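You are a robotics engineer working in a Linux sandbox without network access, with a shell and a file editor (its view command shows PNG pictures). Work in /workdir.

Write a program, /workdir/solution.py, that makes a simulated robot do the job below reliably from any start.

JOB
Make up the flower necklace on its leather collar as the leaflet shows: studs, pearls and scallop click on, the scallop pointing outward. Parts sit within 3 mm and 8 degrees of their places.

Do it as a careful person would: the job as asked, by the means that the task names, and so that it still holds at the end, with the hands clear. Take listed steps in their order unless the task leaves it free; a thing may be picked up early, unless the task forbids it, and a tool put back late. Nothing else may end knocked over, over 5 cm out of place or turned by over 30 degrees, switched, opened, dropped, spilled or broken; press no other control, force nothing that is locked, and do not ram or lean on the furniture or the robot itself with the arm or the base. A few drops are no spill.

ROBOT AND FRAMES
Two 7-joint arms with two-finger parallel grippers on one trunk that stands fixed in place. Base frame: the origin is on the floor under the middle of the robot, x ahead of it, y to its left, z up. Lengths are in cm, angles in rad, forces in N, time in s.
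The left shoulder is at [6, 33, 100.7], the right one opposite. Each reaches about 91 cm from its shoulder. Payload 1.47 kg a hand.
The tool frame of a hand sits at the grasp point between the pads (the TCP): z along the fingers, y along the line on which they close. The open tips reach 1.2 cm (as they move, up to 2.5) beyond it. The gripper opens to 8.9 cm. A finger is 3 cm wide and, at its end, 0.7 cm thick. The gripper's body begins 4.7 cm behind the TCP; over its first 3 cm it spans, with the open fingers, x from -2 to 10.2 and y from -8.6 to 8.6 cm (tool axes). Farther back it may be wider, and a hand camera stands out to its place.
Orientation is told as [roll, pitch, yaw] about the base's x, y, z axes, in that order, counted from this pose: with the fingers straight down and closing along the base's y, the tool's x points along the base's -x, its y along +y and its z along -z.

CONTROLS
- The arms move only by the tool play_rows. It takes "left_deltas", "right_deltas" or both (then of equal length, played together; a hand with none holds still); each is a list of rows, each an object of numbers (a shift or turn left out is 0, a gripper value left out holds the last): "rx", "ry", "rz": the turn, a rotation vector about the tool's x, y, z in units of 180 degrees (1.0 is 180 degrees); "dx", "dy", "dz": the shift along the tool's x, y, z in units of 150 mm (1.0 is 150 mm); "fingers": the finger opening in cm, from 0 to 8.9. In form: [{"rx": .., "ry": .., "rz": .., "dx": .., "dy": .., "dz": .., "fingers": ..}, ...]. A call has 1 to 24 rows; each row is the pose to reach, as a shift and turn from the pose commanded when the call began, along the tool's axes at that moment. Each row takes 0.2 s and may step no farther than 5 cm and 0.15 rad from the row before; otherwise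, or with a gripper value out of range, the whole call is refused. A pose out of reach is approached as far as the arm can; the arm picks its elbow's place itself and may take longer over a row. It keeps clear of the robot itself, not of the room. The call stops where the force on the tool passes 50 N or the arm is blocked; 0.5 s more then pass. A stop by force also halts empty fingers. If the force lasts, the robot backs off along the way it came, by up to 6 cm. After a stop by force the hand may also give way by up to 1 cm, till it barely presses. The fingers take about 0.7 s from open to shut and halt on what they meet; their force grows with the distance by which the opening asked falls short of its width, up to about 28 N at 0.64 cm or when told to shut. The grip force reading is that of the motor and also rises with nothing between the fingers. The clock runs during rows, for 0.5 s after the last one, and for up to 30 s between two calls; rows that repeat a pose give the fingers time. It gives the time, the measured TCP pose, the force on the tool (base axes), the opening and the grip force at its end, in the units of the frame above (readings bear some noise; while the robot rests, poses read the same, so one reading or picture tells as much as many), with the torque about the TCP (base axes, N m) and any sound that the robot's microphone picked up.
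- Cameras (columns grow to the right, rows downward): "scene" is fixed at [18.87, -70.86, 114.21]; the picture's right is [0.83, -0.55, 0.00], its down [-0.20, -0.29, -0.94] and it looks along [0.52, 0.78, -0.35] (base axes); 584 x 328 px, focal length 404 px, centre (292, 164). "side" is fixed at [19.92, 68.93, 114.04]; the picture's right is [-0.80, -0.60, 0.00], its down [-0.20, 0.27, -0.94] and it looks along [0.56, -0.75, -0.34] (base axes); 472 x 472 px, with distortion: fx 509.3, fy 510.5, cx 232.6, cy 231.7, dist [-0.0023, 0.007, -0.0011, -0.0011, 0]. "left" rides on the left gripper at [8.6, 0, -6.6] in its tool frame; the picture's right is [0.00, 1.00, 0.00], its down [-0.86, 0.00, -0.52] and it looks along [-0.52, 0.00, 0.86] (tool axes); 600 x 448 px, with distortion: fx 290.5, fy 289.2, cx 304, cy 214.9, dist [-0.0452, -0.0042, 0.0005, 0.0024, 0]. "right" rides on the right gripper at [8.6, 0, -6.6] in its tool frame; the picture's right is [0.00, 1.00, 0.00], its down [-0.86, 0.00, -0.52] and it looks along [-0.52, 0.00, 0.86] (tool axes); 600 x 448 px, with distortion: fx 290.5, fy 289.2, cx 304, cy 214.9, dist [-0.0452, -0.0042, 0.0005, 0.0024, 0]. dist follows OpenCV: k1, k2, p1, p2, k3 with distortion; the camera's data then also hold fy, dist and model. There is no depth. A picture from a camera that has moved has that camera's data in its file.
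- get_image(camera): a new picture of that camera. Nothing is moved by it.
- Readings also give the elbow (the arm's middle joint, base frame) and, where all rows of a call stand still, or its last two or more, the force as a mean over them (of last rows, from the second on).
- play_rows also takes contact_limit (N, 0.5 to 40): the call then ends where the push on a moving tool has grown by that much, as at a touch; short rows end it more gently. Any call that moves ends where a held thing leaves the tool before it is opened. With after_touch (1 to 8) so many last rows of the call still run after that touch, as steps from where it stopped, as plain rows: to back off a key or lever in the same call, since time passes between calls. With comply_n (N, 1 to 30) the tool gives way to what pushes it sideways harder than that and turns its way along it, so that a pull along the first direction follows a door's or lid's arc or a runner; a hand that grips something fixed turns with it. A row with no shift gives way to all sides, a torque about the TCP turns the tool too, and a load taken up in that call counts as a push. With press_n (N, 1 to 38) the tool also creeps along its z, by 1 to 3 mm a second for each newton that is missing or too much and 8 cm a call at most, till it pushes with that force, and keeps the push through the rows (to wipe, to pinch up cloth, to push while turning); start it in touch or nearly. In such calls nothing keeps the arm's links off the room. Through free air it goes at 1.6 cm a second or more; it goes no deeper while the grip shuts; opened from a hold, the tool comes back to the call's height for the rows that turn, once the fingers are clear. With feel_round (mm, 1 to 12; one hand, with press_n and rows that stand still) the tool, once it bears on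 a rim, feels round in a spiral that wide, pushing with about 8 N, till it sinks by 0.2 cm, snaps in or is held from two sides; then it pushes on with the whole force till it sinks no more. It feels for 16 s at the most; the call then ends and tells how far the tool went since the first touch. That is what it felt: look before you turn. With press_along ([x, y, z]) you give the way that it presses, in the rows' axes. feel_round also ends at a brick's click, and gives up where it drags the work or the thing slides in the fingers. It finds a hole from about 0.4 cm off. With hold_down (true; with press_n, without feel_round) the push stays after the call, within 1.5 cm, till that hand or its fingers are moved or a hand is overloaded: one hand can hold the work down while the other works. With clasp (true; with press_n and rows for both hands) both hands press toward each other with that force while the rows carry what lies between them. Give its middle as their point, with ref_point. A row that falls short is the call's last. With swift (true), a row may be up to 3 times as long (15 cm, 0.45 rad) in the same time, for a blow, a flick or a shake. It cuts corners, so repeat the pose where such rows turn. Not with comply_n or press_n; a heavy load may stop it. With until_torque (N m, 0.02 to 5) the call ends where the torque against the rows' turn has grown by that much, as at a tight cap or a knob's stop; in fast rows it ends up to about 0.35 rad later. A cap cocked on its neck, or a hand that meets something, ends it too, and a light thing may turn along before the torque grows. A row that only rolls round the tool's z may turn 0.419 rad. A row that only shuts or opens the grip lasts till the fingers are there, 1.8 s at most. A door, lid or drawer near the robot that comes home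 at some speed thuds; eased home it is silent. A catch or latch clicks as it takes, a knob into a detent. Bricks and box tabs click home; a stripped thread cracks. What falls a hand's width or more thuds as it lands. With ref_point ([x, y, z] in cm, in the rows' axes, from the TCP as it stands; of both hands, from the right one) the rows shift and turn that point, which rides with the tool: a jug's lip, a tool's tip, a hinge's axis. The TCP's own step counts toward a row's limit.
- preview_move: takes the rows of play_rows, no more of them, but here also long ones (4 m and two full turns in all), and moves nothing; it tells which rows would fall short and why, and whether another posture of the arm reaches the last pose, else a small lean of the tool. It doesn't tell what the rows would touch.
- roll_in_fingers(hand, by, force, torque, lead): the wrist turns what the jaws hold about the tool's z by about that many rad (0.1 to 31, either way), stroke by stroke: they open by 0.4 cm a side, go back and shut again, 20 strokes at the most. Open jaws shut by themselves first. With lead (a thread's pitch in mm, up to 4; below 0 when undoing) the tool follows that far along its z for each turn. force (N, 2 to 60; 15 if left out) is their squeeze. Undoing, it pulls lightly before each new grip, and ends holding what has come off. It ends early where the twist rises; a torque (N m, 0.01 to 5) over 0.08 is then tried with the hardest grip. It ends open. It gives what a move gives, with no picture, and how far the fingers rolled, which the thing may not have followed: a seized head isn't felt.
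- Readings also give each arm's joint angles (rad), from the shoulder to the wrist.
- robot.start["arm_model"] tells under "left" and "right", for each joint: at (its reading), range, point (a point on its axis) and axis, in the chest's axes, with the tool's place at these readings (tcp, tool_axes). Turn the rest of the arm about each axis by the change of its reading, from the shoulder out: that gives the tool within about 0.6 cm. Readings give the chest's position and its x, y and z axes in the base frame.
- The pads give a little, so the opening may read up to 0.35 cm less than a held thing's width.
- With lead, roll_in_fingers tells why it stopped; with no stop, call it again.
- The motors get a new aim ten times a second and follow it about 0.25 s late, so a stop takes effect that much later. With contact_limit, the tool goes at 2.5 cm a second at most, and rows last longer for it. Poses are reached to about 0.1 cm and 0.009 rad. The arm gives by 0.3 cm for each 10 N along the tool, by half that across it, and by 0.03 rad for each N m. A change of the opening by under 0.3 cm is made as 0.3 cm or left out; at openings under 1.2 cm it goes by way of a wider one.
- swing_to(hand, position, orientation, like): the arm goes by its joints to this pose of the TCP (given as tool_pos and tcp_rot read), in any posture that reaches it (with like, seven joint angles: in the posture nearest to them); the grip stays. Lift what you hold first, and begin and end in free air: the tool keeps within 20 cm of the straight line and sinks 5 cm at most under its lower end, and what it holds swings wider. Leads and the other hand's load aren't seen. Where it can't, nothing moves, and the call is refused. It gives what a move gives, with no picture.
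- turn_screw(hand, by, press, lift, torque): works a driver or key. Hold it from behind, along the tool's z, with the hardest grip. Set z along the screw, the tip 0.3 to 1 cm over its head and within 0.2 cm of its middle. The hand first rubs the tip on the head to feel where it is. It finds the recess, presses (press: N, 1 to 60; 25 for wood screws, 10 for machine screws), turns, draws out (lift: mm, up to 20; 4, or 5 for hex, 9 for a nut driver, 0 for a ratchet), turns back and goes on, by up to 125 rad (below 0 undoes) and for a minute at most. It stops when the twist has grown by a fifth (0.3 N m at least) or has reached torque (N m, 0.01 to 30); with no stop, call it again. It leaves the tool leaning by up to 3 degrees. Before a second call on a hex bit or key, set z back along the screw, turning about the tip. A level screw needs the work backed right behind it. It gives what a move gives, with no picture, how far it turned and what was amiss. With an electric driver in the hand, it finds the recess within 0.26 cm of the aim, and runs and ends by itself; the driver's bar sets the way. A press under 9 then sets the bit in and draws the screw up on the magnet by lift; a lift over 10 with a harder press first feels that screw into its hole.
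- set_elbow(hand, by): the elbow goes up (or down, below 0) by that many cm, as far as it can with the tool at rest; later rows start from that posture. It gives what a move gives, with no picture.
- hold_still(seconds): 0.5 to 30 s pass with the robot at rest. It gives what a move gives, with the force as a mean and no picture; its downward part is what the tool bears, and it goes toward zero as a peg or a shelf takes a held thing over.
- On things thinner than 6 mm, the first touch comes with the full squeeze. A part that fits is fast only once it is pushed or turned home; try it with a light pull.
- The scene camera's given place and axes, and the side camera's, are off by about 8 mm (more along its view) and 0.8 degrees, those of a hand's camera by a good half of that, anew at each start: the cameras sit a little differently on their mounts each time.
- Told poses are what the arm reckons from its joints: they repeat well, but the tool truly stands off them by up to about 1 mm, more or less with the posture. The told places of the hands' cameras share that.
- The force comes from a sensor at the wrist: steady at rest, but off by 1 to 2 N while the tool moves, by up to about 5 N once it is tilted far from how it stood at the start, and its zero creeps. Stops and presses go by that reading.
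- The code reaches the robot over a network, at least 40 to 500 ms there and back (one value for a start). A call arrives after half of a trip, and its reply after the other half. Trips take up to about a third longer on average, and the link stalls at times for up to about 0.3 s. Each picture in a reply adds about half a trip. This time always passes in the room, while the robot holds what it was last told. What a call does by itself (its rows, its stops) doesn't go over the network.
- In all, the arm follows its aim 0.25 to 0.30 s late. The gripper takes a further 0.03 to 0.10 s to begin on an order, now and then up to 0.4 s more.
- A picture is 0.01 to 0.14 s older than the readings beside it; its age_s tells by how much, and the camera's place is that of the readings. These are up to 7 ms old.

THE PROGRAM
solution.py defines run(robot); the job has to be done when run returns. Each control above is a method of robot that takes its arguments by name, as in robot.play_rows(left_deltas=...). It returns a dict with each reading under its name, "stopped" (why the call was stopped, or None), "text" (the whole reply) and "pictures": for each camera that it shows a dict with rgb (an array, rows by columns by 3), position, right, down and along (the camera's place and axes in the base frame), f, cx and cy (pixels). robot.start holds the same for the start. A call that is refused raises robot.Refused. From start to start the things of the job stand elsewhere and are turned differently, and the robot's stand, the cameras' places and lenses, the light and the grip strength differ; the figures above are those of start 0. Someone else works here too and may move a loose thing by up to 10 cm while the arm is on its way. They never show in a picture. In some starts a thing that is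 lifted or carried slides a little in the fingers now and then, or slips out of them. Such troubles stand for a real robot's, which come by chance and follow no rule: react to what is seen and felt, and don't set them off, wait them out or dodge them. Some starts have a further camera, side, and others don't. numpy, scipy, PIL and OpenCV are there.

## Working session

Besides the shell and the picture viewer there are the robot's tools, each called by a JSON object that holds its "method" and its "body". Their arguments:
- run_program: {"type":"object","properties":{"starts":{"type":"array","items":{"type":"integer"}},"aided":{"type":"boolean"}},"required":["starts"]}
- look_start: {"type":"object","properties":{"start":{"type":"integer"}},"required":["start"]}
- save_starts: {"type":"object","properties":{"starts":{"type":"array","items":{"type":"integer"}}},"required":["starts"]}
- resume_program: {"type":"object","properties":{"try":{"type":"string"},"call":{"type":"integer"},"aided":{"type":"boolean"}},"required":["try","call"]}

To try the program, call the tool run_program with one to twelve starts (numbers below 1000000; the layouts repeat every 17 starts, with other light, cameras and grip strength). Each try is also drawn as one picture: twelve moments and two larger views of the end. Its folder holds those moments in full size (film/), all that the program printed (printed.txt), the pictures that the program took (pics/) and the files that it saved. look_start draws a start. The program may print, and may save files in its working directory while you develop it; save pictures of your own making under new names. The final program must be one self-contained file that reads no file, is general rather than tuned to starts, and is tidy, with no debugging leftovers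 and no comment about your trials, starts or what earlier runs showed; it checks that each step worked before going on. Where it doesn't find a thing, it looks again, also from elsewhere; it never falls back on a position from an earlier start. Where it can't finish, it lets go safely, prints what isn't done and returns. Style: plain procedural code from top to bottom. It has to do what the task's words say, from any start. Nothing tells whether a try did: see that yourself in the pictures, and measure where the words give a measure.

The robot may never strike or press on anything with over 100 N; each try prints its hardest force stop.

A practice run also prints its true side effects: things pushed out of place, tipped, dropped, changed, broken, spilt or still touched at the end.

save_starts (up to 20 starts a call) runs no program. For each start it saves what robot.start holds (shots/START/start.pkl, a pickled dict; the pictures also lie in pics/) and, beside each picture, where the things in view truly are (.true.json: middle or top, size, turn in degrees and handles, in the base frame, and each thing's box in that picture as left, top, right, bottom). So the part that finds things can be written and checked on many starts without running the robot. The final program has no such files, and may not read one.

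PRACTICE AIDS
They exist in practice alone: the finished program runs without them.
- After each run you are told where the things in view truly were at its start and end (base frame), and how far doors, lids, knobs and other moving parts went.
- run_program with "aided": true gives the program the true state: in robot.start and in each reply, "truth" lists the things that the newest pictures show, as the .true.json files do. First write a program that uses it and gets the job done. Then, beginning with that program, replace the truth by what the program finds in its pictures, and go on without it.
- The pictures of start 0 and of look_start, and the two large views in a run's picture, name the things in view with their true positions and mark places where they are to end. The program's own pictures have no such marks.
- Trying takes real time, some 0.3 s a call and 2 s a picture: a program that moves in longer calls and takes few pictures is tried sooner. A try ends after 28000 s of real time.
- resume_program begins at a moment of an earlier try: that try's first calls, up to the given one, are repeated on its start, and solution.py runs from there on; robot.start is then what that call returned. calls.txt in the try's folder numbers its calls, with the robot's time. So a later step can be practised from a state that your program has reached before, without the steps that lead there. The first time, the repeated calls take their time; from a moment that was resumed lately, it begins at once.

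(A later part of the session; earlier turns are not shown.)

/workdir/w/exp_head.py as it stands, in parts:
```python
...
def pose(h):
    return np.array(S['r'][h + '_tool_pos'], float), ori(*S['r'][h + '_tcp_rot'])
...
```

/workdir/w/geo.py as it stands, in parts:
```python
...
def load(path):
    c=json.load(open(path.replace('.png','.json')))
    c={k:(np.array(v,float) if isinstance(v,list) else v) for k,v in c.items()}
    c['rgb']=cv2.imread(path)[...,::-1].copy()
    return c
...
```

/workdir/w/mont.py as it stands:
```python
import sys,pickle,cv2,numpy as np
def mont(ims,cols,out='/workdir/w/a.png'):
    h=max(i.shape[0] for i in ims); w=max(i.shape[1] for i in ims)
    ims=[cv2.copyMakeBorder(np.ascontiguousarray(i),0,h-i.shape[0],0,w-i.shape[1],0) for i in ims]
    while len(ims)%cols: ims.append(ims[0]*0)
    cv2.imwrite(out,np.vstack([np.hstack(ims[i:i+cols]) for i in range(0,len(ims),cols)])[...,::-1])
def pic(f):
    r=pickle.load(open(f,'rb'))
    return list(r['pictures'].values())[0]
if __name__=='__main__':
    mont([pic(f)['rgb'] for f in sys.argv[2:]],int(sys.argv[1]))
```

```bash
cd /workdir/runs/008_start0; head -32 printed.txt | cut -c1-150; python3 -c "
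import sys; sys.path.insert(0,'/workdir/w')
from mont import *
ims=[]
for n in ['f','f2']:
    for k in (0,1,2,3,5):
        ims.append(cv2.resize(pic(f'{n}_{k}.pkl')['rgb'][190:360,205:385],None,fx=2,fy=2,interpolation=cv2.INTER_CUBIC))
mont(ims,5)"
```

```text
p2 touch 79.44 [76.71, -9.83, 79.96] [0.2, -0.7, 0.8] 0.0 22.8 []
[76.77, -9.82, 79.59]
    push [76.77, -9.85, 79.56] [0.7, 0.0, 3.0] 0.0 22.6 []
    push [76.8, -9.83, 79.55] [-0.4, -0.7, 4.3] 0.0 22.6 []
    push [76.81, -9.81, 79.54] [-0.5, -0.2, 5.0] 0.0 22.3 []
    push [76.83, -9.78, 79.54] [-2.0, -0.6, 7.4] 0.0 22.5 []
    push [76.88, -9.76, 79.54] [-2.0, -0.7, 8.2] 0.0 22.9 []
    push [76.86, -9.76, 79.53] [-0.3, -0.6, 8.7] 0.0 22.9 []
    push [76.87, -9.76, 79.53] [-1.4, -0.9, 10.9] 0.0 21.9 []
    push [76.86, -9.78, 79.52] [-1.0, -0.3, 11.9] 0.0 22.1 []
    push [76.87, -9.79, 79.5] [-2.0, -0.7, 14.1] 0.0 22.0 []
    push [76.84, -9.79, 79.41] [-2.3, -0.6, 14.4] 0.0 21.9 ['heard: snap']
  up [76.64, -9.97, 82.18] [0.3, -0.3, 0.4] 0.0 22.7 []
c touch 78.99 [64.11, -2.93, 79.54] [0.1, -0.4, 0.7] 0.0 22.5 []
[64.14, -2.95, 79.17]
    press 8 [64.2, -2.91, 79.15] [-1.6, -1.6, 8.3] 0.0 22.1 []
    press 12 [64.21, -2.9, 79.14] [-3.6, -2.6, 11.8] 0.0 22.5 []
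    press 16 [64.21, -2.9, 79.13] [-6.0, -3.9, 16.4] 0.0 22.1 []
    press 20 [64.21, -2.9, 79.12] [-7.8, -4.4, 19.6] 0.0 22.5 []
    press 25 [64.22, -2.89, 79.11] [-10.4, -5.7, 24.4] 0.0 21.9 []
    press 30 [64.24, -2.87, 79.01] [-12.6, -6.6, 29.4] 0.0 22.8 ['heard: snap']
  up [64.06, -2.93, 80.96] [0.2, -0.2, 0.4] 0.0 22.6 []
s touch 80.39 [73.7, -10.64, 81.02] [0.2, 0.0, 0.5] 0.0 22.6 []
[73.61, -10.54, 80.34]
    press 8 [73.72, -10.48, 80.33] [-1.2, -1.2, 7.8] 0.0 22.1 []
    press 12 [73.71, -10.49, 80.33] [-1.8, -0.7, 11.0] 0.0 21.7 []
    press 16 [73.7, -10.49, 80.32] [-2.0, -1.2, 15.8] 0.0 22.6 []
    press 20 [73.69, -10.49, 80.32] [-2.0, -1.5, 19.9] 0.0 21.8 []
    press 25 [73.68, -10.48, 80.31] [-0.8, -0.6, 24.0] 0.0 22.1 []
    press 30 [73.67, -10.49, 80.31] [-2.1, -1.0, 29.9] 0.0 22.2 []
    press 36 [73.67, -10.48, 80.31] [-0.4, -0.6, 35.2] 0.0 21.8 []
  up [72.79, -10.88, 80.86] [0.3, -0.3, 0.6] 0.0 22.5 []
```

View /workdir/w/a.png

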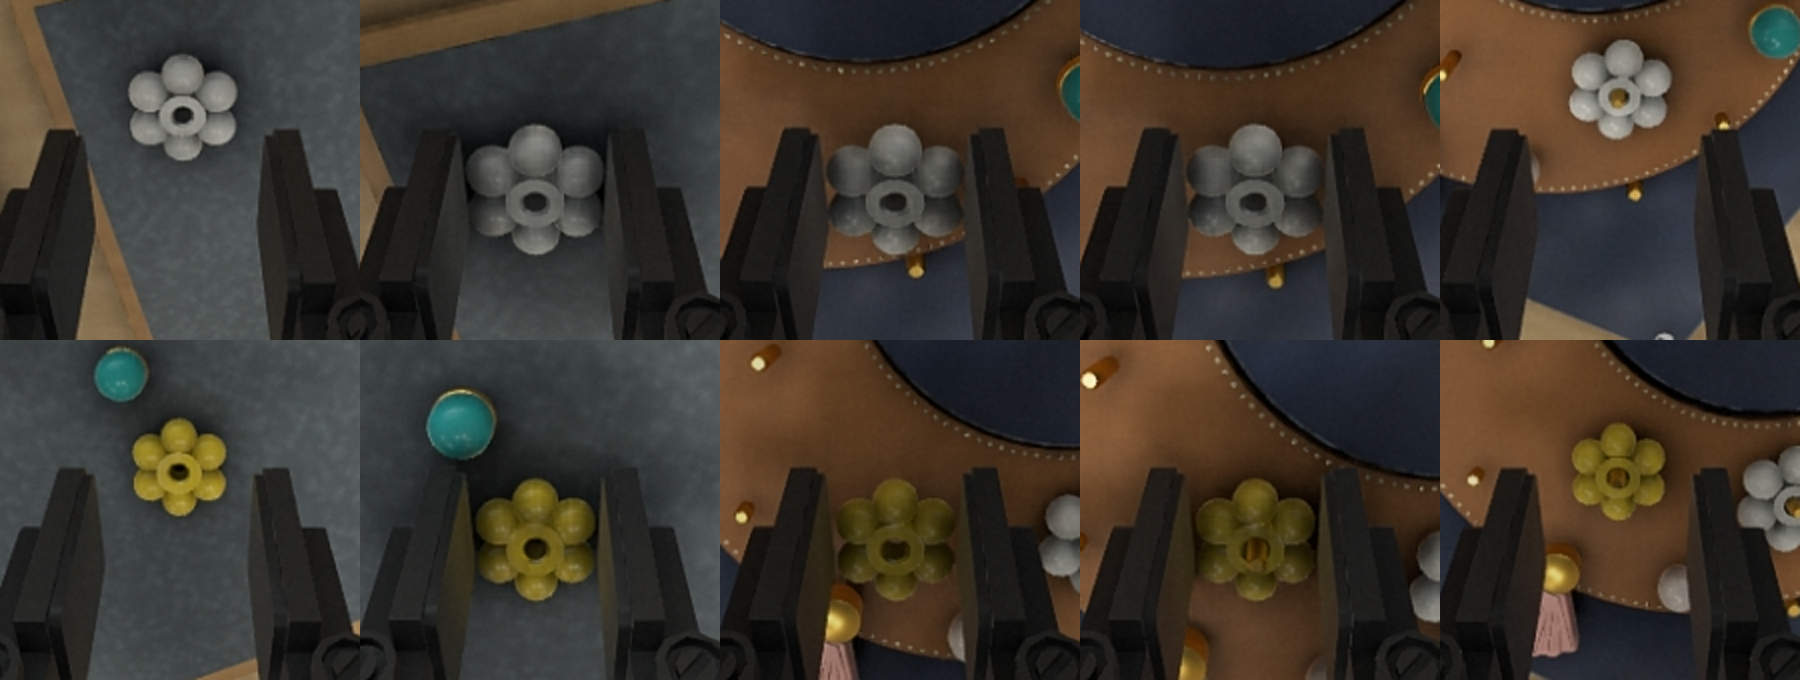

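```bash
mkdir -p /workdir/src; cd /workdir/src; cat > 10_base.py <<'E'
"""Makes up the flower necklace on its leather collar, in the leaflet's order.

Lengths are in cm, angles in rad. The pose of a thing is [x, y, z, yaw], with z at its underside
(the collar's: at its top). A hand's stance is a heading and a lean: it leans toward its heading
to reach farther, with its camera on that side, so that the camera looks steeply between the pads.
"""
import cv2
import numpy as np
from scipy.ndimage import gaussian_filter1d
from scipy.optimize import least_squares
from scipy.spatial import cKDTree
from scipy.spatial.transform import Rotation

UP = np.array([0.0, 0.0, 1.0])
SIDE = {"left": 1.0, "right": -1.0}

# The collar in its own frame (x toward the neck opening): two rows of stitches, and the posts.
_OUT, _IN = np.linspace(-1, 1, 112), np.linspace(-1.797, 1.797, 70)
OUTER_ROW = np.c_[np.polyval([-0.513, 3.932, -14.342, 24.778, -8.713], _OUT ** 2),
                  _OUT * np.polyval([0.09, -1.475, 8.046, -20.937, 21.845], _OUT ** 2)]
INNER_ROW = np.c_[4.335 - 6.223 * np.cos(_IN), 6.223 * np.sin(_IN)]
STITCHES = np.c_[np.r_[OUTER_ROW, INNER_ROW], np.zeros(182)]
TALL_POSTS = [(1.87, 7.66), (-2.49, 4.955), (-4.3, 0.0), (-2.49, -4.955), (1.87, -7.66)]
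PEARL_POSTS = [(5.19, 6.88), (-1.87, 8.54), (-6.745, 3.6), (-6.745, -3.6), (-1.87, -8.54), (5.19, -6.88)]
SCALLOP_POST = (-8.12, 0.0)
TALL, SHORT = 1.45, 0.55
# Other things that stand up from the board, as (x, y, radius, top): neck disc and locating pins.
FIXTURES = [(4.335, 0.0, 5.85, 0.4), (-5.9, 7.6, 0.3, 0.3), (-5.9, -7.6, 0.3, 0.3),
            (2.9, 9.5, 0.3, 0.3), (2.9, -9.5, 0.3, 0.3)]
TABLE, TRAY, BOARD = -1.62, -0.8, -0.42  # heights of these surfaces from the collar's top

RADIUS = {"yellow flower": 1.5, "white flower": 1.7, "red flower": 2.0, "stud": 0.71, "pearl": 0.69, "scallop": 0.7}
HEIGHT = {"yellow flower": 0.9, "white flower": 0.9, "red flower": 0.9, "stud": 1.35, "pearl": 1.3, "scallop": 0.9}
FLOWERS = ["yellow flower", "white flower", "red flower", "white flower", "yellow flower"]
# The leaflet's steps 2 to 5, as (part, pose on the collar, height of the post's top).
STEPS = [[(kind, (x, y, 0.0, np.pi / 2), TALL) for kind, (x, y) in zip(FLOWERS, TALL_POSTS)],
         [("stud", (x, y, 0.9, 0.0), TALL) for x, y in TALL_POSTS[::-1]],
         [("pearl", (x, y, 0.0, 0.0), SHORT) for x, y in PEARL_POSTS],
         [("scallop", (*SCALLOP_POST, 0.0, np.pi), SHORT)]]


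# ------------------------------------------------------------------ geometry

def wrap(angle, period=2 * np.pi):
    return (angle + period / 2) % period - period / 2


def toward(heading):
    return np.array([np.cos(heading), np.sin(heading), 0.0])


def turn_z(yaw):
    c, s = np.cos(yaw), np.sin(yaw)
    return np.array([[c, -s, 0.0], [s, c, 0.0], [0.0, 0.0, 1.0]])


def placed(points, pose):
    """Points of a thing's own frame, in the base frame."""
    return np.asarray(points, float) @ turn_z(pose[3]).T + pose[:3]


def tool_axes(roll, pitch, yaw):
    return Rotation.from_euler("xyz", [roll, pitch, yaw]).as_matrix() @ np.diag([-1.0, 1.0, -1.0])


def stance(heading, lean):
    return tool_axes(0.0, lean, heading - np.pi)


def shoulder(hand):
    return np.array([6.0, 33.0 * SIDE[hand], 100.7])


def bearing(hand, point):
    away = point[:2] - shoulder(hand)[:2]
    return np.arctan2(away[1], away[0])


def stretch(hand, position, axes):
    """The least distance from shoulder to wrist for this tool pose; the straight arm spans 64.9."""
    flange = position - 24.7 * axes[:, 2] - shoulder(hand)
    along = flange @ axes[:, 2]
    return np.hypot(along, np.sqrt(flange @ flange - along ** 2) - 7.6)


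def tip_depth(opening):
    """How far the finger tips reach beyond the TCP."""
    return np.interp(opening, [0, 1.4, 2.2, 3.4, 4.6, 6, 8.9], [2.47, 2.53, 2.54, 2.49, 2.37, 2.14, 1.28])


# ------------------------------------------------------------------ motion

def measured(job, hand):
    now = job["now"]
    return np.array(now[hand + "_tool_pos"], float), tool_axes(*now[hand + "_tcp_rot"])


def force(job, hand):
    return np.array(job["now"][hand + "_wrist_force"], float)


def play(job, hand, poses, fingers=None, **options):
    """Plays tool poses as rows. job["aim"] follows the commanded pose, from which rows count."""
    start, axes = job["aim"][hand]
    rows = []
    for position, goal in poses:
        shift = axes.T @ (position - start) / 15.0
        turn = Rotation.from_matrix(axes.T @ goal).as_rotvec() / np.pi
        row = dict(zip(("dx", "dy", "dz", "rx", "ry", "rz"), map(float, np.r_[shift, turn])))
        rows.append(row if fingers is None else dict(row, fingers=float(fingers)))
    job["now"] = job["robot"].play_rows(**{hand + "_deltas": rows}, **options)
    position, axes = measured(job, hand)
    if not job["now"]["stopped"] and np.linalg.norm(position - poses[-1][0]) < 0.2:
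        position = (position + poses[-1][0]) / 2
        axes = axes @ Rotation.from_rotvec(Rotation.from_matrix(axes.T @ poses[-1][1]).as_rotvec() / 2).as_matrix()
    job["aim"][hand] = (position, axes)
    return not job["now"]["stopped"]


def move(job, hand, goals, fingers=None, step=3.0, settle=1, **options):
    """Straight moves through the goals, each (position, axes). False if a force stopped them."""
    position, axes = job["aim"][hand]
    poses = []
    for goal, goal_axes in goals:
        turn = Rotation.from_matrix(axes.T @ goal_axes).as_rotvec()
        count = int(max(1, np.ceil(np.linalg.norm(goal - position) / step), np.ceil(np.linalg.norm(turn) / 0.13)))
        for part in np.arange(1, count + 1) / count:
            poses.append((position + (goal - position) * part, axes @ Rotation.from_rotvec(turn * part).as_matrix()))
        position, axes = goal, goal_axes
    while poses:
        batch, poses = poses[:24 - settle], poses[24 - settle:]
        if np.linalg.norm(batch[0][0] - job["aim"][hand][0]) > 4.9:
            return False
        if not play(job, hand, batch + batch[-1:] * (0 if poses else settle), fingers, **options):
            return False
    return True


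def shift(job, hand, by, **options):
    position, axes = job["aim"][hand]
    return move(job, hand, [(position + by, axes)], **options)


def set_fingers(job, hand, opening):
    play(job, hand, [job["aim"][hand]] * 3, opening)


def wrist_twist(job, hand):
    """The hand's heading from the arm's bearing; the wrist's last joint tells which way round."""
    position, axes = job["aim"][hand]
    guess = job["now"][hand + "_joint angles"][6] * WRIST_SENSE[hand]
    return guess + wrap(np.arctan2(-axes[0, 1], axes[1, 1]) + np.pi - bearing(hand, position) - guess)


def travel(job, hand, position, heading, lean, height, **options):
    """Up to the height, across while the wrist turns within its range, and down to the position."""
    start, axes = job["aim"][hand]
    height = max(height, position[2])
    twist, start_lean = wrist_twist(job, hand), np.arcsin(np.clip(axes[2, 0], -1, 1))
    end_twist = wrap(heading - bearing(hand, position))
    begin, end = np.r_[start[:2], max(height, start[2])], np.r_[position[:2], height]
    goals = [(begin, axes)] if begin[2] > start[2] + 0.1 else []
    count = int(max(1, np.linalg.norm(end - begin) // 9, abs(end_twist - twist) // 0.5))
    for part in np.arange(1, count + 1) / count:
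        point = begin + (end - begin) * part
        goals.append((point, stance(bearing(hand, point) + twist + (end_twist - twist) * part,
                                    start_lean + (lean - start_lean) * part)))
    if height > position[2] + 0.01:
        goals.append((position, stance(heading, lean)))
    return move(job, hand, goals, **options)

E
cat > 20_collar.py <<'E'

# ------------------------------------------------------------------ pictures

def as_shot(picture):
    """A picture with its lens, and its camera's place and axes (rows) as they are told."""
    place = np.array(picture["position"], float)
    axes = np.array([picture["right"], picture["down"], picture["along"]], float)
    axes = Rotation.from_matrix(axes).as_matrix()
    lens = np.array([[picture["f"], 0, picture["cx"]], [0, picture.get("fy", picture["f"]), picture["cy"]], [0, 0, 1.0]])
    return {"rgb": np.asarray(picture["rgb"], np.float32), "lens": lens, "place": place, "axes": axes,
            "dist": np.array(picture.get("dist", np.zeros(5)), float), "told": (place, axes)}


def remounted(shot, error):
    """The shot with its camera shifted and turned, in the camera's own axes."""
    return dict(shot, place=shot["place"] + error[:3] @ shot["axes"],
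                axes=Rotation.from_rotvec(error[3:]).as_matrix().T @ shot["axes"])


def photo(job, hand):
    """A new picture from a hand, with the mount's error taken out and with the tool's pose."""
    shot = as_shot(job["robot"].get_image(camera=hand)["pictures"][hand])
    job["n"] = shot["n"] = job.get("n", 0) + 1  #dbg
    place, axes = shot["told"]
    position, tool = measured(job, hand)
    job["mount"][hand].append(np.r_[axes @ (position - place), (axes @ tool).ravel()])
    mount = np.median(job["mount"][hand], axis=0)
    shot["tool"] = (place + mount[:3] @ axes, axes.T @ Rotation.from_matrix(mount[3:].reshape(3, 3)).as_matrix())
    shot["opening"] = job["now"][hand + "_grip_width"]
    shot["rgb"] = shot["rgb"] * job["gain"][hand]
    keep(shot, hand)  #dbg
    return remounted(shot, job["eye"][hand])


def project(shot, points):
    """Pixels of base-frame points; those that the lens cannot see land far outside the picture."""
    seen = (points - shot["place"]) @ shot["axes"].T
    depth = np.maximum(seen[..., 2], 1e-3)
    x, y = seen[..., 0] / depth, seen[..., 1] / depth
    r2 = np.minimum(x * x + y * y, 2.5)
    k1, k2, p1, p2, k3 = shot["dist"]
    radial = 1 + r2 * (k1 + r2 * (k2 + r2 * k3))
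    x, y = np.clip(x, -3, 3), np.clip(y, -3, 3)
    lens = shot["lens"]
    return np.stack([(x * radial + 2 * p1 * x * y + p2 * (r2 + 2 * x * x)) * lens[0, 0] + lens[0, 2],
                     (y * radial + 2 * p2 * x * y + p1 * (r2 + 2 * y * y)) * lens[1, 1] + lens[1, 2]], axis=-1)


def on_level(shot, pixels, z):
    """Where the rays through the pixels meet the level z."""
    flat = cv2.undistortPoints(np.array(pixels, float).reshape(-1, 1, 2), shot["lens"], shot["dist"]).reshape(-1, 2)
    rays = np.c_[flat, np.ones(len(flat))] @ shot["axes"]
    return shot["place"] + rays * ((z - shot["place"][2]) / np.minimum(rays[:, 2], -1e-3))[:, None]


def sample(image, pixels, outside=0):
    return cv2.remap(image, pixels.astype(np.float32), None, cv2.INTER_LINEAR, borderValue=(outside,) * 4)


def level_grid(middle, half, pitch):
    steps = np.arange(-half, half + pitch / 2, pitch)
    x, y = np.meshgrid(middle[0] + steps, middle[1] + steps, indexing="ij")
    return np.stack([x, y, np.full_like(x, middle[2])], axis=-1)


# ------------------------------------------------------------------ the collar

def match_crescent(shot, middle, half, levels, yaws):
    """Score and rough pose of the tan crescent on its dark board, around the middle."""
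    rgb = cv2.GaussianBlur(shot["rgb"], (0, 0), 1.0)
    tan = (rgb[..., 0] - rgb[..., 2]) / (rgb.sum(axis=2) + 30)
    outline = np.r_[OUTER_ROW * 1.03, (INNER_ROW[::-1] - [4.335, 0]) * 0.96 + [4.335, 0]]
    grids = [level_grid([middle[0], middle[1], z], half + 11, 0.25) for z in levels]
    plans = [sample(tan, project(shot, grid)) for grid in grids]
    best = (-1.0, None)
    for yaw in yaws:
        pattern = np.zeros((89, 89), np.float32)
        corners = (outline @ turn_z(yaw)[:2, :2].T * 4 + 44)[:, ::-1]
        cv2.fillPoly(pattern, [np.int32(corners * 16)], 1, cv2.LINE_8, 4)
        for grid, plan in zip(grids, plans):
            _, score, _, (column, row) = cv2.minMaxLoc(cv2.matchTemplate(plan, pattern, cv2.TM_CCOEFF_NORMED))
            if score > best[0]:
                best = (score, np.r_[grid[row + 44, column + 44], yaw])
    return best


def bright_dots(shot):
    """Sub-pixel places of small pale dots on tan ground."""
    rgb = shot["rgb"]
    pale = cv2.GaussianBlur(np.log(0.6 * rgb[..., 2] + 0.4 * rgb[..., 1] + 15), (0, 0), 1.0)
    xx, yy, xy = (cv2.Sobel(pale, -1, dx, dy, scale=0.25) for dx, dy in ((2, 0), (0, 2), (1, 1)))
    peak = -(xx + yy) / 2
    roundness = peak - np.hypot((xx - yy) / 2, xy)
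    ground = cv2.GaussianBlur(rgb, (0, 0), 2.0)
    found = (peak == cv2.dilate(peak, np.ones((3, 3)))) & (roundness > 0.006) & (peak > 0.015)
    found &= ground[..., 0] > 1.25 * ground[..., 2]
    row, column = np.nonzero(found[3:-3, 3:-3])
    row, column = row + 3, column + 3
    middle = peak[row, column]
    dots = []
    for at, before, after in ((column, peak[row, column - 1], peak[row, column + 1]),
                              (row, peak[row - 1, column], peak[row + 1, column])):
        dots.append(at + (after - before) / (2 * (2 * middle - before - after) + 1e-9))
    return np.array(dots).T


def pair_stitches(shot, collar, dots, reach):
    """The stitches that have a dot within reach (pixels), and those dots."""
    gap, nearest = cKDTree(dots).query(project(shot, placed(STITCHES, collar)))
    return STITCHES[gap < reach], dots[nearest[gap < reach]]


def lock_stitches(shot, collar):
    """Pairs stitches with dots from a rough pose, first row to row and then one to one."""
    dots = bright_dots(shot)
    if len(dots) < 40:
        return STITCHES[:0], dots[:0]
    rows = np.r_[OUTER_ROW, INNER_ROW]
    normals = np.r_[np.gradient(OUTER_ROW, axis=0), np.gradient(INNER_ROW, axis=0)] @ [[0, -1], [1, 0]]
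    normals /= np.linalg.norm(normals, axis=1)[:, None]
    tree, error = cKDTree(rows), np.zeros(6)
    stiffness = np.array([0.1, 0.1, 0.1, 3, 3, 1])

    def on_collar(error, pixels):
        return ((on_level(remounted(shot, error), pixels, collar[2]) - collar[:3]) @ turn_z(collar[3]))[:, :2]

    for reach in (0.45, 0.3, 0.2, 0.12, 0.07):
        points = on_collar(error, dots)
        gap, j = tree.query(points)
        near = (gap < 0.25 + reach) & (abs(((points - rows[j]) * normals[j]).sum(axis=1)) < reach)
        j, pixels = j[near], dots[near]
        if len(j) < 30:
            return STITCHES[:0], dots[:0]
        error = least_squares(lambda e: np.r_[((on_collar(e, pixels) - rows[j]) * normals[j]).sum(axis=1), e * stiffness * reach],
                              error, loss="soft_l1", f_scale=reach / 4).x
    shot = remounted(shot, error)
    trials = []
    for yaw in np.arange(-0.06, 0.061, 0.004):
        for sideways in np.arange(-0.12, 0.121, 0.04):
            trial = np.r_[placed([0, sideways, 0], collar), collar[3] + yaw]
            trials.append((len(pair_stitches(shot, trial, dots, 1.0)[0]), tuple(trial)))
    collar, error = np.array(max(trials)[1]), np.zeros(6)
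    for reach in (1.5, 1.0, 0.8):
        stitches, pixels = pair_stitches(remounted(shot, error), collar, dots, reach)
        if len(stitches) < 20:
            break
        error = least_squares(lambda e: (project(remounted(shot, e), placed(stitches, collar)) - pixels).ravel(), error).x
    return stitches, pixels


def solve_mount(views, collar):
    """The camera's mounting error and the collar's pose that explain all the views' stitches."""
    def misfit(x):
        slack = x[10:].reshape(-1, 6)
        pixels = [(project(remounted(remounted(shot, x[:6]), own), placed(stitches, x[6:10])) - dots).ravel()
                  for (shot, stitches, dots), own in zip(views, slack)]
        return np.concatenate(pixels + [(slack * [15, 15, 15, 500, 500, 500]).ravel(), x[:6] * [0.3, 0.3, 0.3, 20, 20, 20]])

    x = least_squares(misfit, np.r_[np.zeros(6), collar, np.zeros(6 * len(views))], x_scale="jac").x
    return x[:6], x[6:10], abs(x[10:].reshape(-1, 6)[:, :3]).max(axis=1)


def view_pose(target, heading, lean, distance):
    """The TCP's place from which the hand camera looks at the target from that distance."""
    return target - stance(heading, lean) @ (np.array([8.6, 0, -6.6]) + distance * np.array([-0.52, 0, 0.855]))


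def look_at(job, hand, target, heading, lean, distance):
    position = view_pose(target, heading, lean, distance)
    inward = -toward(bearing(hand, position))
    while stretch(hand, position, stance(heading, lean)) > 63.5:
        position = position + 0.5 * inward
    travel(job, hand, position, heading, lean, job["collar"][hand][2] + 7, fingers=8.9, settle=2)
    return photo(job, hand)


def find_collar(job):
    """A rough pose of the collar from the fixed cameras, or else from a hand camera."""
    middle, yaws = np.array([68.0, 0.0]), np.arange(-np.pi, np.pi, 0.1)
    for camera in [name for name in ("side", "scene", "left", "right") if name in job["robot"].start["pictures"]]:
        shot = as_shot(job["robot"].get_image(camera=camera)["pictures"][camera])
        score, collar = match_crescent(shot, middle, 22, np.arange(72.0, 80.1, 2.0), yaws)
        note("rough", camera, score, collar)  #dbg
        if score > 0.8:
            return collar
    return None


def calibrate(job, hand):
    """Looks at the collar from several sides to learn the camera's true mount and its colour cast."""
    collar, views, leather = job["collar"][hand], [], []
    ahead = bearing(hand, collar)
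    for twist, lean, distance in ((0, 0.3, 21), (0, 0.6, 16.5), (1.3, 0.4, 16), (1.3, 0.1, 16), (0, 0.05, 16),
                                  (-1.3, 0.1, 16), (-1.3, 0.4, 16), (-0.6, 0.3, 15), (0.6, 0.3, 15), (0, 0.2, 15)):
        shot = look_at(job, hand, placed([-3.0, 0, 0], collar), ahead + twist, lean, distance)
        spread = 0.2 if leather else np.pi
        score, rough = match_crescent(shot, collar, 3 if leather else 8, collar[2] + np.arange(-5, 5.1, 0.5),
                                      collar[3] + np.arange(-spread, spread, 0.05))
        if score < 0.6:
            continue
        if not leather:
            collar = job["collar"][hand] = rough
        leather.append(np.median(sample(shot["rgb"], project(shot, level_grid(placed([-5.8, 0, 0], rough), 2.0, 0.2))), axis=(0, 1)))
        stitches, dots = lock_stitches(shot, rough)
        note("view", hand, shot["n"], score, rough, len(stitches))  #dbg
        if len(stitches) >= 70:
            views.append((shot, stitches, dots))
        if len(views) >= 7:
            break
    while len(views) >= 4:
        error, collar, slack = solve_mount(views, collar)
        note("mount", hand, error, collar, slack, np.median(leather, axis=0))  #dbg
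        if slack.max() < 0.08:
            job["eye"][hand], job["collar"][hand] = error, collar
            job["gain"][hand] = np.float32(LEATHER / np.median(leather, axis=0))
            return True
        del views[slack.argmax()]
    return False

E
cat > dev.py <<'E'
import pickle, time  #dbg
np.set_printoptions(precision=3, suppress=True, linewidth=200)  #dbg
def note(*a): print(*[round(float(x), 3) if isinstance(x, (float, np.floating)) else x for x in a])  #dbg
def keep(shot, hand): pickle.dump(dict(shot, rgb=None, hand=hand, raw=RAW[0]), open("s%03d.pkl" % shot["n"], "wb"))  #dbg
RAW = [None]  #dbg
E
sed -i 's|^    """A picture with its lens, and its camera.s place and axes (rows) as they are told."""|&\n    RAW[0] = picture["rgb"]  #dbg|' 20_collar.py
cat > t_data.py <<'E'
WRIST_SENSE = {"left": -1.0, "right": 1.0}
LEATHER = np.array([130.0, 82.0, 48.0])
def run(robot):
    job = {"robot": robot, "now": robot.start, "eye": {h: np.zeros(6) for h in SIDE}, "gain": {h: 1.0 for h in SIDE}, "mount": {h: [] for h in SIDE}}
    job["aim"] = {h: measured(job, h) for h in SIDE}
    c = find_collar(job); job["collar"] = {h: c for h in SIDE}
    def park(h):
        note("twist", h, wrist_twist(job, h), job["now"][h + "_joint angles"])
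        travel(job, h, np.array([55, 38 * SIDE[h], 96.]), 0, 0.2, 96)
        note("parked", h, wrist_twist(job, h), job["now"][h + "_joint angles"], job["now"][h + "_tool_pos"])
    for h in SIDE: park(h)
    for h in SIDE:
        t = time.process_time()
        note(calibrate(job, h), time.process_time() - t)
        job["gain"][h] = 1.0
        c = job["collar"][h]
        for x, y in ((-1, 22), (-1, 38)):
            tg = np.array([c[0] + x, c[1] + y * SIDE[h], c[2]])
            look_at(job, h, tg, 0, 0.45, 24)
        park(h)
    pickle.dump({k: job[k] for k in ("eye", "collar", "mount")}, open("job.pkl", "wb"))
E
python3 - <<'E'
import pickle,numpy as np
for i in (0,1,3,8,13):
    s=pickle.load(open(f'/workdir/shots/{i}/start.pkl','rb'))
    for h,sg in(('left',1),('right',-1)):
        p=s[h+'_tool_pos']; b=np.arctan2(p[1]-33*sg,p[0]-6); print(h,'twist',round((np.pi-b+np.pi)%(2*np.pi)-np.pi,2),'j7',s[h+'_joint angles'][6], s['arm_model'][h]['axis'][6])
E
```

```text
left twist -2.74 j7 -2.679 [-0.001, -0.0005, 1.0]
right twist 2.66 j7 -2.615 [0.0003, 0.0004, -1.0]
left twist 2.35 j7 2.321 [0.0002, -0.0002, 1.0]
right twist 2.98 j7 -2.51 [0.0007, -0.0003, -1.0]
left twist -2.8 j7 -2.707 [0.0011, -0.0004, 1.0]
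right twist -2.42 j7 2.363 [0.0, 0.0, -1.0]
left twist -2.85 j7 -2.747 [0.0002, 0.0001, 1.0]
right twist 2.86 j7 -2.494 [0.001, -0.0003, -1.0]
left twist -2.79 j7 -2.705 [-0.0011, 0.0009, 1.0]
right twist 2.52 j7 -2.463 [-0.0001, -0.0005, -1.0]
```

```bash
cd /workdir; ls; ls src w runs; cat src/10_base.py
```

```text
pics
runs
shots
solution.py
src
start0
w
runs:
002_start1
003_start0
004_start0
006_start0
007_start0
008_start0

src:
10_base.py
20_collar.py
dev.py
t_data.py

w:
a.png
b.png
ba0.py
ba1.pkl
ba1.py
ba2.py
ba3.pkl
ba3.py
ba4.py
coarse.py
exp_head.py
geo.py
m0.pkl
mont.py
mot.py
parts0.py
parts1.py
parts2.py
rep.py
"""Makes up the flower necklace on its leather collar, in the leaflet's order.

Lengths are in cm, angles in rad. The pose of a thing is [x, y, z, yaw], with z at its underside
(the collar's: at its top). A hand's stance is a heading and a lean: it leans toward its heading
to reach farther, with its camera on that side, so that the camera looks steeply between the pads.
"""
import cv2
import numpy as np
from scipy.ndimage import gaussian_filter1d
from scipy.optimize import least_squares
from scipy.spatial import cKDTree
from scipy.spatial.transform import Rotation

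UP = np.array([0.0, 0.0, 1.0])
SIDE = {"left": 1.0, "right": -1.0}

# The collar in its own frame (x toward the neck opening): two rows of stitches, and the posts.
_OUT, _IN = np.linspace(-1, 1, 112), np.linspace(-1.797, 1.797, 70)
OUTER_ROW = np.c_[np.polyval([-0.513, 3.932, -14.342, 24.778, -8.713], _OUT ** 2),
                  _OUT * np.polyval([0.09, -1.475, 8.046, -20.937, 21.845], _OUT ** 2)]
INNER_ROW = np.c_[4.335 - 6.223 * np.cos(_IN), 6.223 * np.sin(_IN)]
STITCHES = np.c_[np.r_[OUTER_ROW, INNER_ROW], np.zeros(182)]
TALL_POSTS = [(1.87, 7.66), (-2.49, 4.955), (-4.3, 0.0), (-2.49, -4.955), (1.87, -7.66)]
PEARL_POSTS = [(5.19, 6.88), (-1.87, 8.54), (-6.745, 3.6), (-6.745, -3.6), (-1.87, -8.54), (5.19, -6.88)]
SCALLOP_POST = (-8.12, 0.0)
TALL, SHORT = 1.45, 0.55
# Other things that stand up from the board, as (x, y, radius, top): neck disc and locating pins.
FIXTURES = [(4.335, 0.0, 5.85, 0.4), (-5.9, 7.6, 0.3, 0.3), (-5.9, -7.6, 0.3, 0.3),
            (2.9, 9.5, 0.3, 0.3), (2.9, -9.5, 0.3, 0.3)]
TABLE, TRAY, BOARD = -1.62, -0.8, -0.42  # heights of these surfaces from the collar's top

RADIUS = {"yellow flower": 1.5, "white flower": 1.7, "red flower": 2.0, "stud": 0.71, "pearl": 0.69, "scallop": 0.7}
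HEIGHT = {"yellow flower": 0.9, "white flower": 0.9, "red flower": 0.9, "stud": 1.35, "pearl": 1.3, "scallop": 0.9}
FLOWERS = ["yellow flower", "white flower", "red flower", "white flower", "yellow flower"]
# The leaflet's steps 2 to 5, as (part, pose on the collar, height of the post's top).
STEPS = [[(kind, (x, y, 0.0, np.pi / 2), TALL) for kind, (x, y) in zip(FLOWERS, TALL_POSTS)],
         [("stud", (x, y, 0.9, 0.0), TALL) for x, y in TALL_POSTS[::-1]],
         [("pearl", (x, y, 0.0, 0.0), SHORT) for x, y in PEARL_POSTS],
         [("scallop", (*SCALLOP_POST, 0.0, np.pi), SHORT)]]


# ------------------------------------------------------------------ geometry

def wrap(angle, period=2 * np.pi):
    return (angle + period / 2) % period - period / 2


def toward(heading):
    return np.array([np.cos(heading), np.sin(heading), 0.0])


def turn_z(yaw):
    c, s = np.cos(yaw), np.sin(yaw)
    return np.array([[c, -s, 0.0], [s, c, 0.0], [0.0, 0.0, 1.0]])


def placed(points, pose):
    """Points of a thing's own frame, in the base frame."""
    return np.asarray(points, float) @ turn_z(pose[3]).T + pose[:3]


def tool_axes(roll, pitch, yaw):
    return Rotation.from_euler("xyz", [roll, pitch, yaw]).as_matrix() @ np.diag([-1.0, 1.0, -1.0])


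def stance(heading, lean):
    return tool_axes(0.0, lean, heading - np.pi)


def shoulder(hand):
    return np.array([6.0, 33.0 * SIDE[hand], 100.7])


def bearing(hand, point):
    away = point[:2] - shoulder(hand)[:2]
    return np.arctan2(away[1], away[0])


def stretch(hand, position, axes):
    """The least distance from shoulder to wrist for this tool pose; the straight arm spans 64.9."""
    flange = position - 24.7 * axes[:, 2] - shoulder(hand)
    along = flange @ axes[:, 2]
    return np.hypot(along, np.sqrt(flange @ flange - along ** 2) - 7.6)


def tip_depth(opening):
    """How far the finger tips reach beyond the TCP."""
    return np.interp(opening, [0, 1.4, 2.2, 3.4, 4.6, 6, 8.9], [2.47, 2.53, 2.54, 2.49, 2.37, 2.14, 1.28])


# ------------------------------------------------------------------ motion

def measured(job, hand):
    now = job["now"]
    return np.array(now[hand + "_tool_pos"], float), tool_axes(*now[hand + "_tcp_rot"])


def force(job, hand):
    return np.array(job["now"][hand + "_wrist_force"], float)


def play(job, hand, poses, fingers=None, **options):
    """Plays tool poses as rows. job["aim"] follows the commanded pose, from which rows count."""
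    start, axes = job["aim"][hand]
    rows = []
    for position, goal in poses:
        shift = axes.T @ (position - start) / 15.0
        turn = Rotation.from_matrix(axes.T @ goal).as_rotvec() / np.pi
        row = dict(zip(("dx", "dy", "dz", "rx", "ry", "rz"), map(float, np.r_[shift, turn])))
        rows.append(row if fingers is None else dict(row, fingers=float(fingers)))
    job["now"] = job["robot"].play_rows(**{hand + "_deltas": rows}, **options)
    position, axes = measured(job, hand)
    if not job["now"]["stopped"] and np.linalg.norm(position - poses[-1][0]) < 0.2:
        position = (position + poses[-1][0]) / 2
        axes = axes @ Rotation.from_rotvec(Rotation.from_matrix(axes.T @ poses[-1][1]).as_rotvec() / 2).as_matrix()
    job["aim"][hand] = (position, axes)
    return not job["now"]["stopped"]


def move(job, hand, goals, fingers=None, step=3.0, settle=1, **options):
    """Straight moves through the goals, each (position, axes). False if a force stopped them."""
    position, axes = job["aim"][hand]
    poses = []
    for goal, goal_axes in goals:
        turn = Rotation.from_matrix(axes.T @ goal_axes).as_rotvec()
        count = int(max(1, np.ceil(np.linalg.norm(goal - position) / step), np.ceil(np.linalg.norm(turn) / 0.13)))
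        for part in np.arange(1, count + 1) / count:
            poses.append((position + (goal - position) * part, axes @ Rotation.from_rotvec(turn * part).as_matrix()))
        position, axes = goal, goal_axes
    while poses:
        batch, poses = poses[:24 - settle], poses[24 - settle:]
        if np.linalg.norm(batch[0][0] - job["aim"][hand][0]) > 4.9:
            return False
        if not play(job, hand, batch + batch[-1:] * (0 if poses else settle), fingers, **options):
            return False
    return True


def shift(job, hand, by, **options):
    position, axes = job["aim"][hand]
    return move(job, hand, [(position + by, axes)], **options)


def set_fingers(job, hand, opening):
    play(job, hand, [job["aim"][hand]] * 3, opening)


def wrist_twist(job, hand):
    """The hand's heading from the arm's bearing; the wrist's last joint tells which way round."""
    position, axes = job["aim"][hand]
    guess = job["now"][hand + "_joint angles"][6] * WRIST_SENSE[hand]
    return guess + wrap(np.arctan2(-axes[0, 1], axes[1, 1]) + np.pi - bearing(hand, position) - guess)


def travel(job, hand, position, heading, lean, height, **options):
    """Up to the height, across while the wrist turns within its range, and down to the position."""
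    start, axes = job["aim"][hand]
    height = max(height, position[2])
    twist, start_lean = wrist_twist(job, hand), np.arcsin(np.clip(axes[2, 0], -1, 1))
    end_twist = wrap(heading - bearing(hand, position))
    begin, end = np.r_[start[:2], max(height, start[2])], np.r_[position[:2], height]
    goals = [(begin, axes)] if begin[2] > start[2] + 0.1 else []
    count = int(max(1, np.linalg.norm(end - begin) // 9, abs(end_twist - twist) // 0.5))
    for part in np.arange(1, count + 1) / count:
        point = begin + (end - begin) * part
        goals.append((point, stance(bearing(hand, point) + twist + (end_twist - twist) * part,
                                    start_lean + (lean - start_lean) * part)))
    if height > position[2] + 0.01:
        goals.append((position, stance(heading, lean)))
    return move(job, hand, goals, **options)
```

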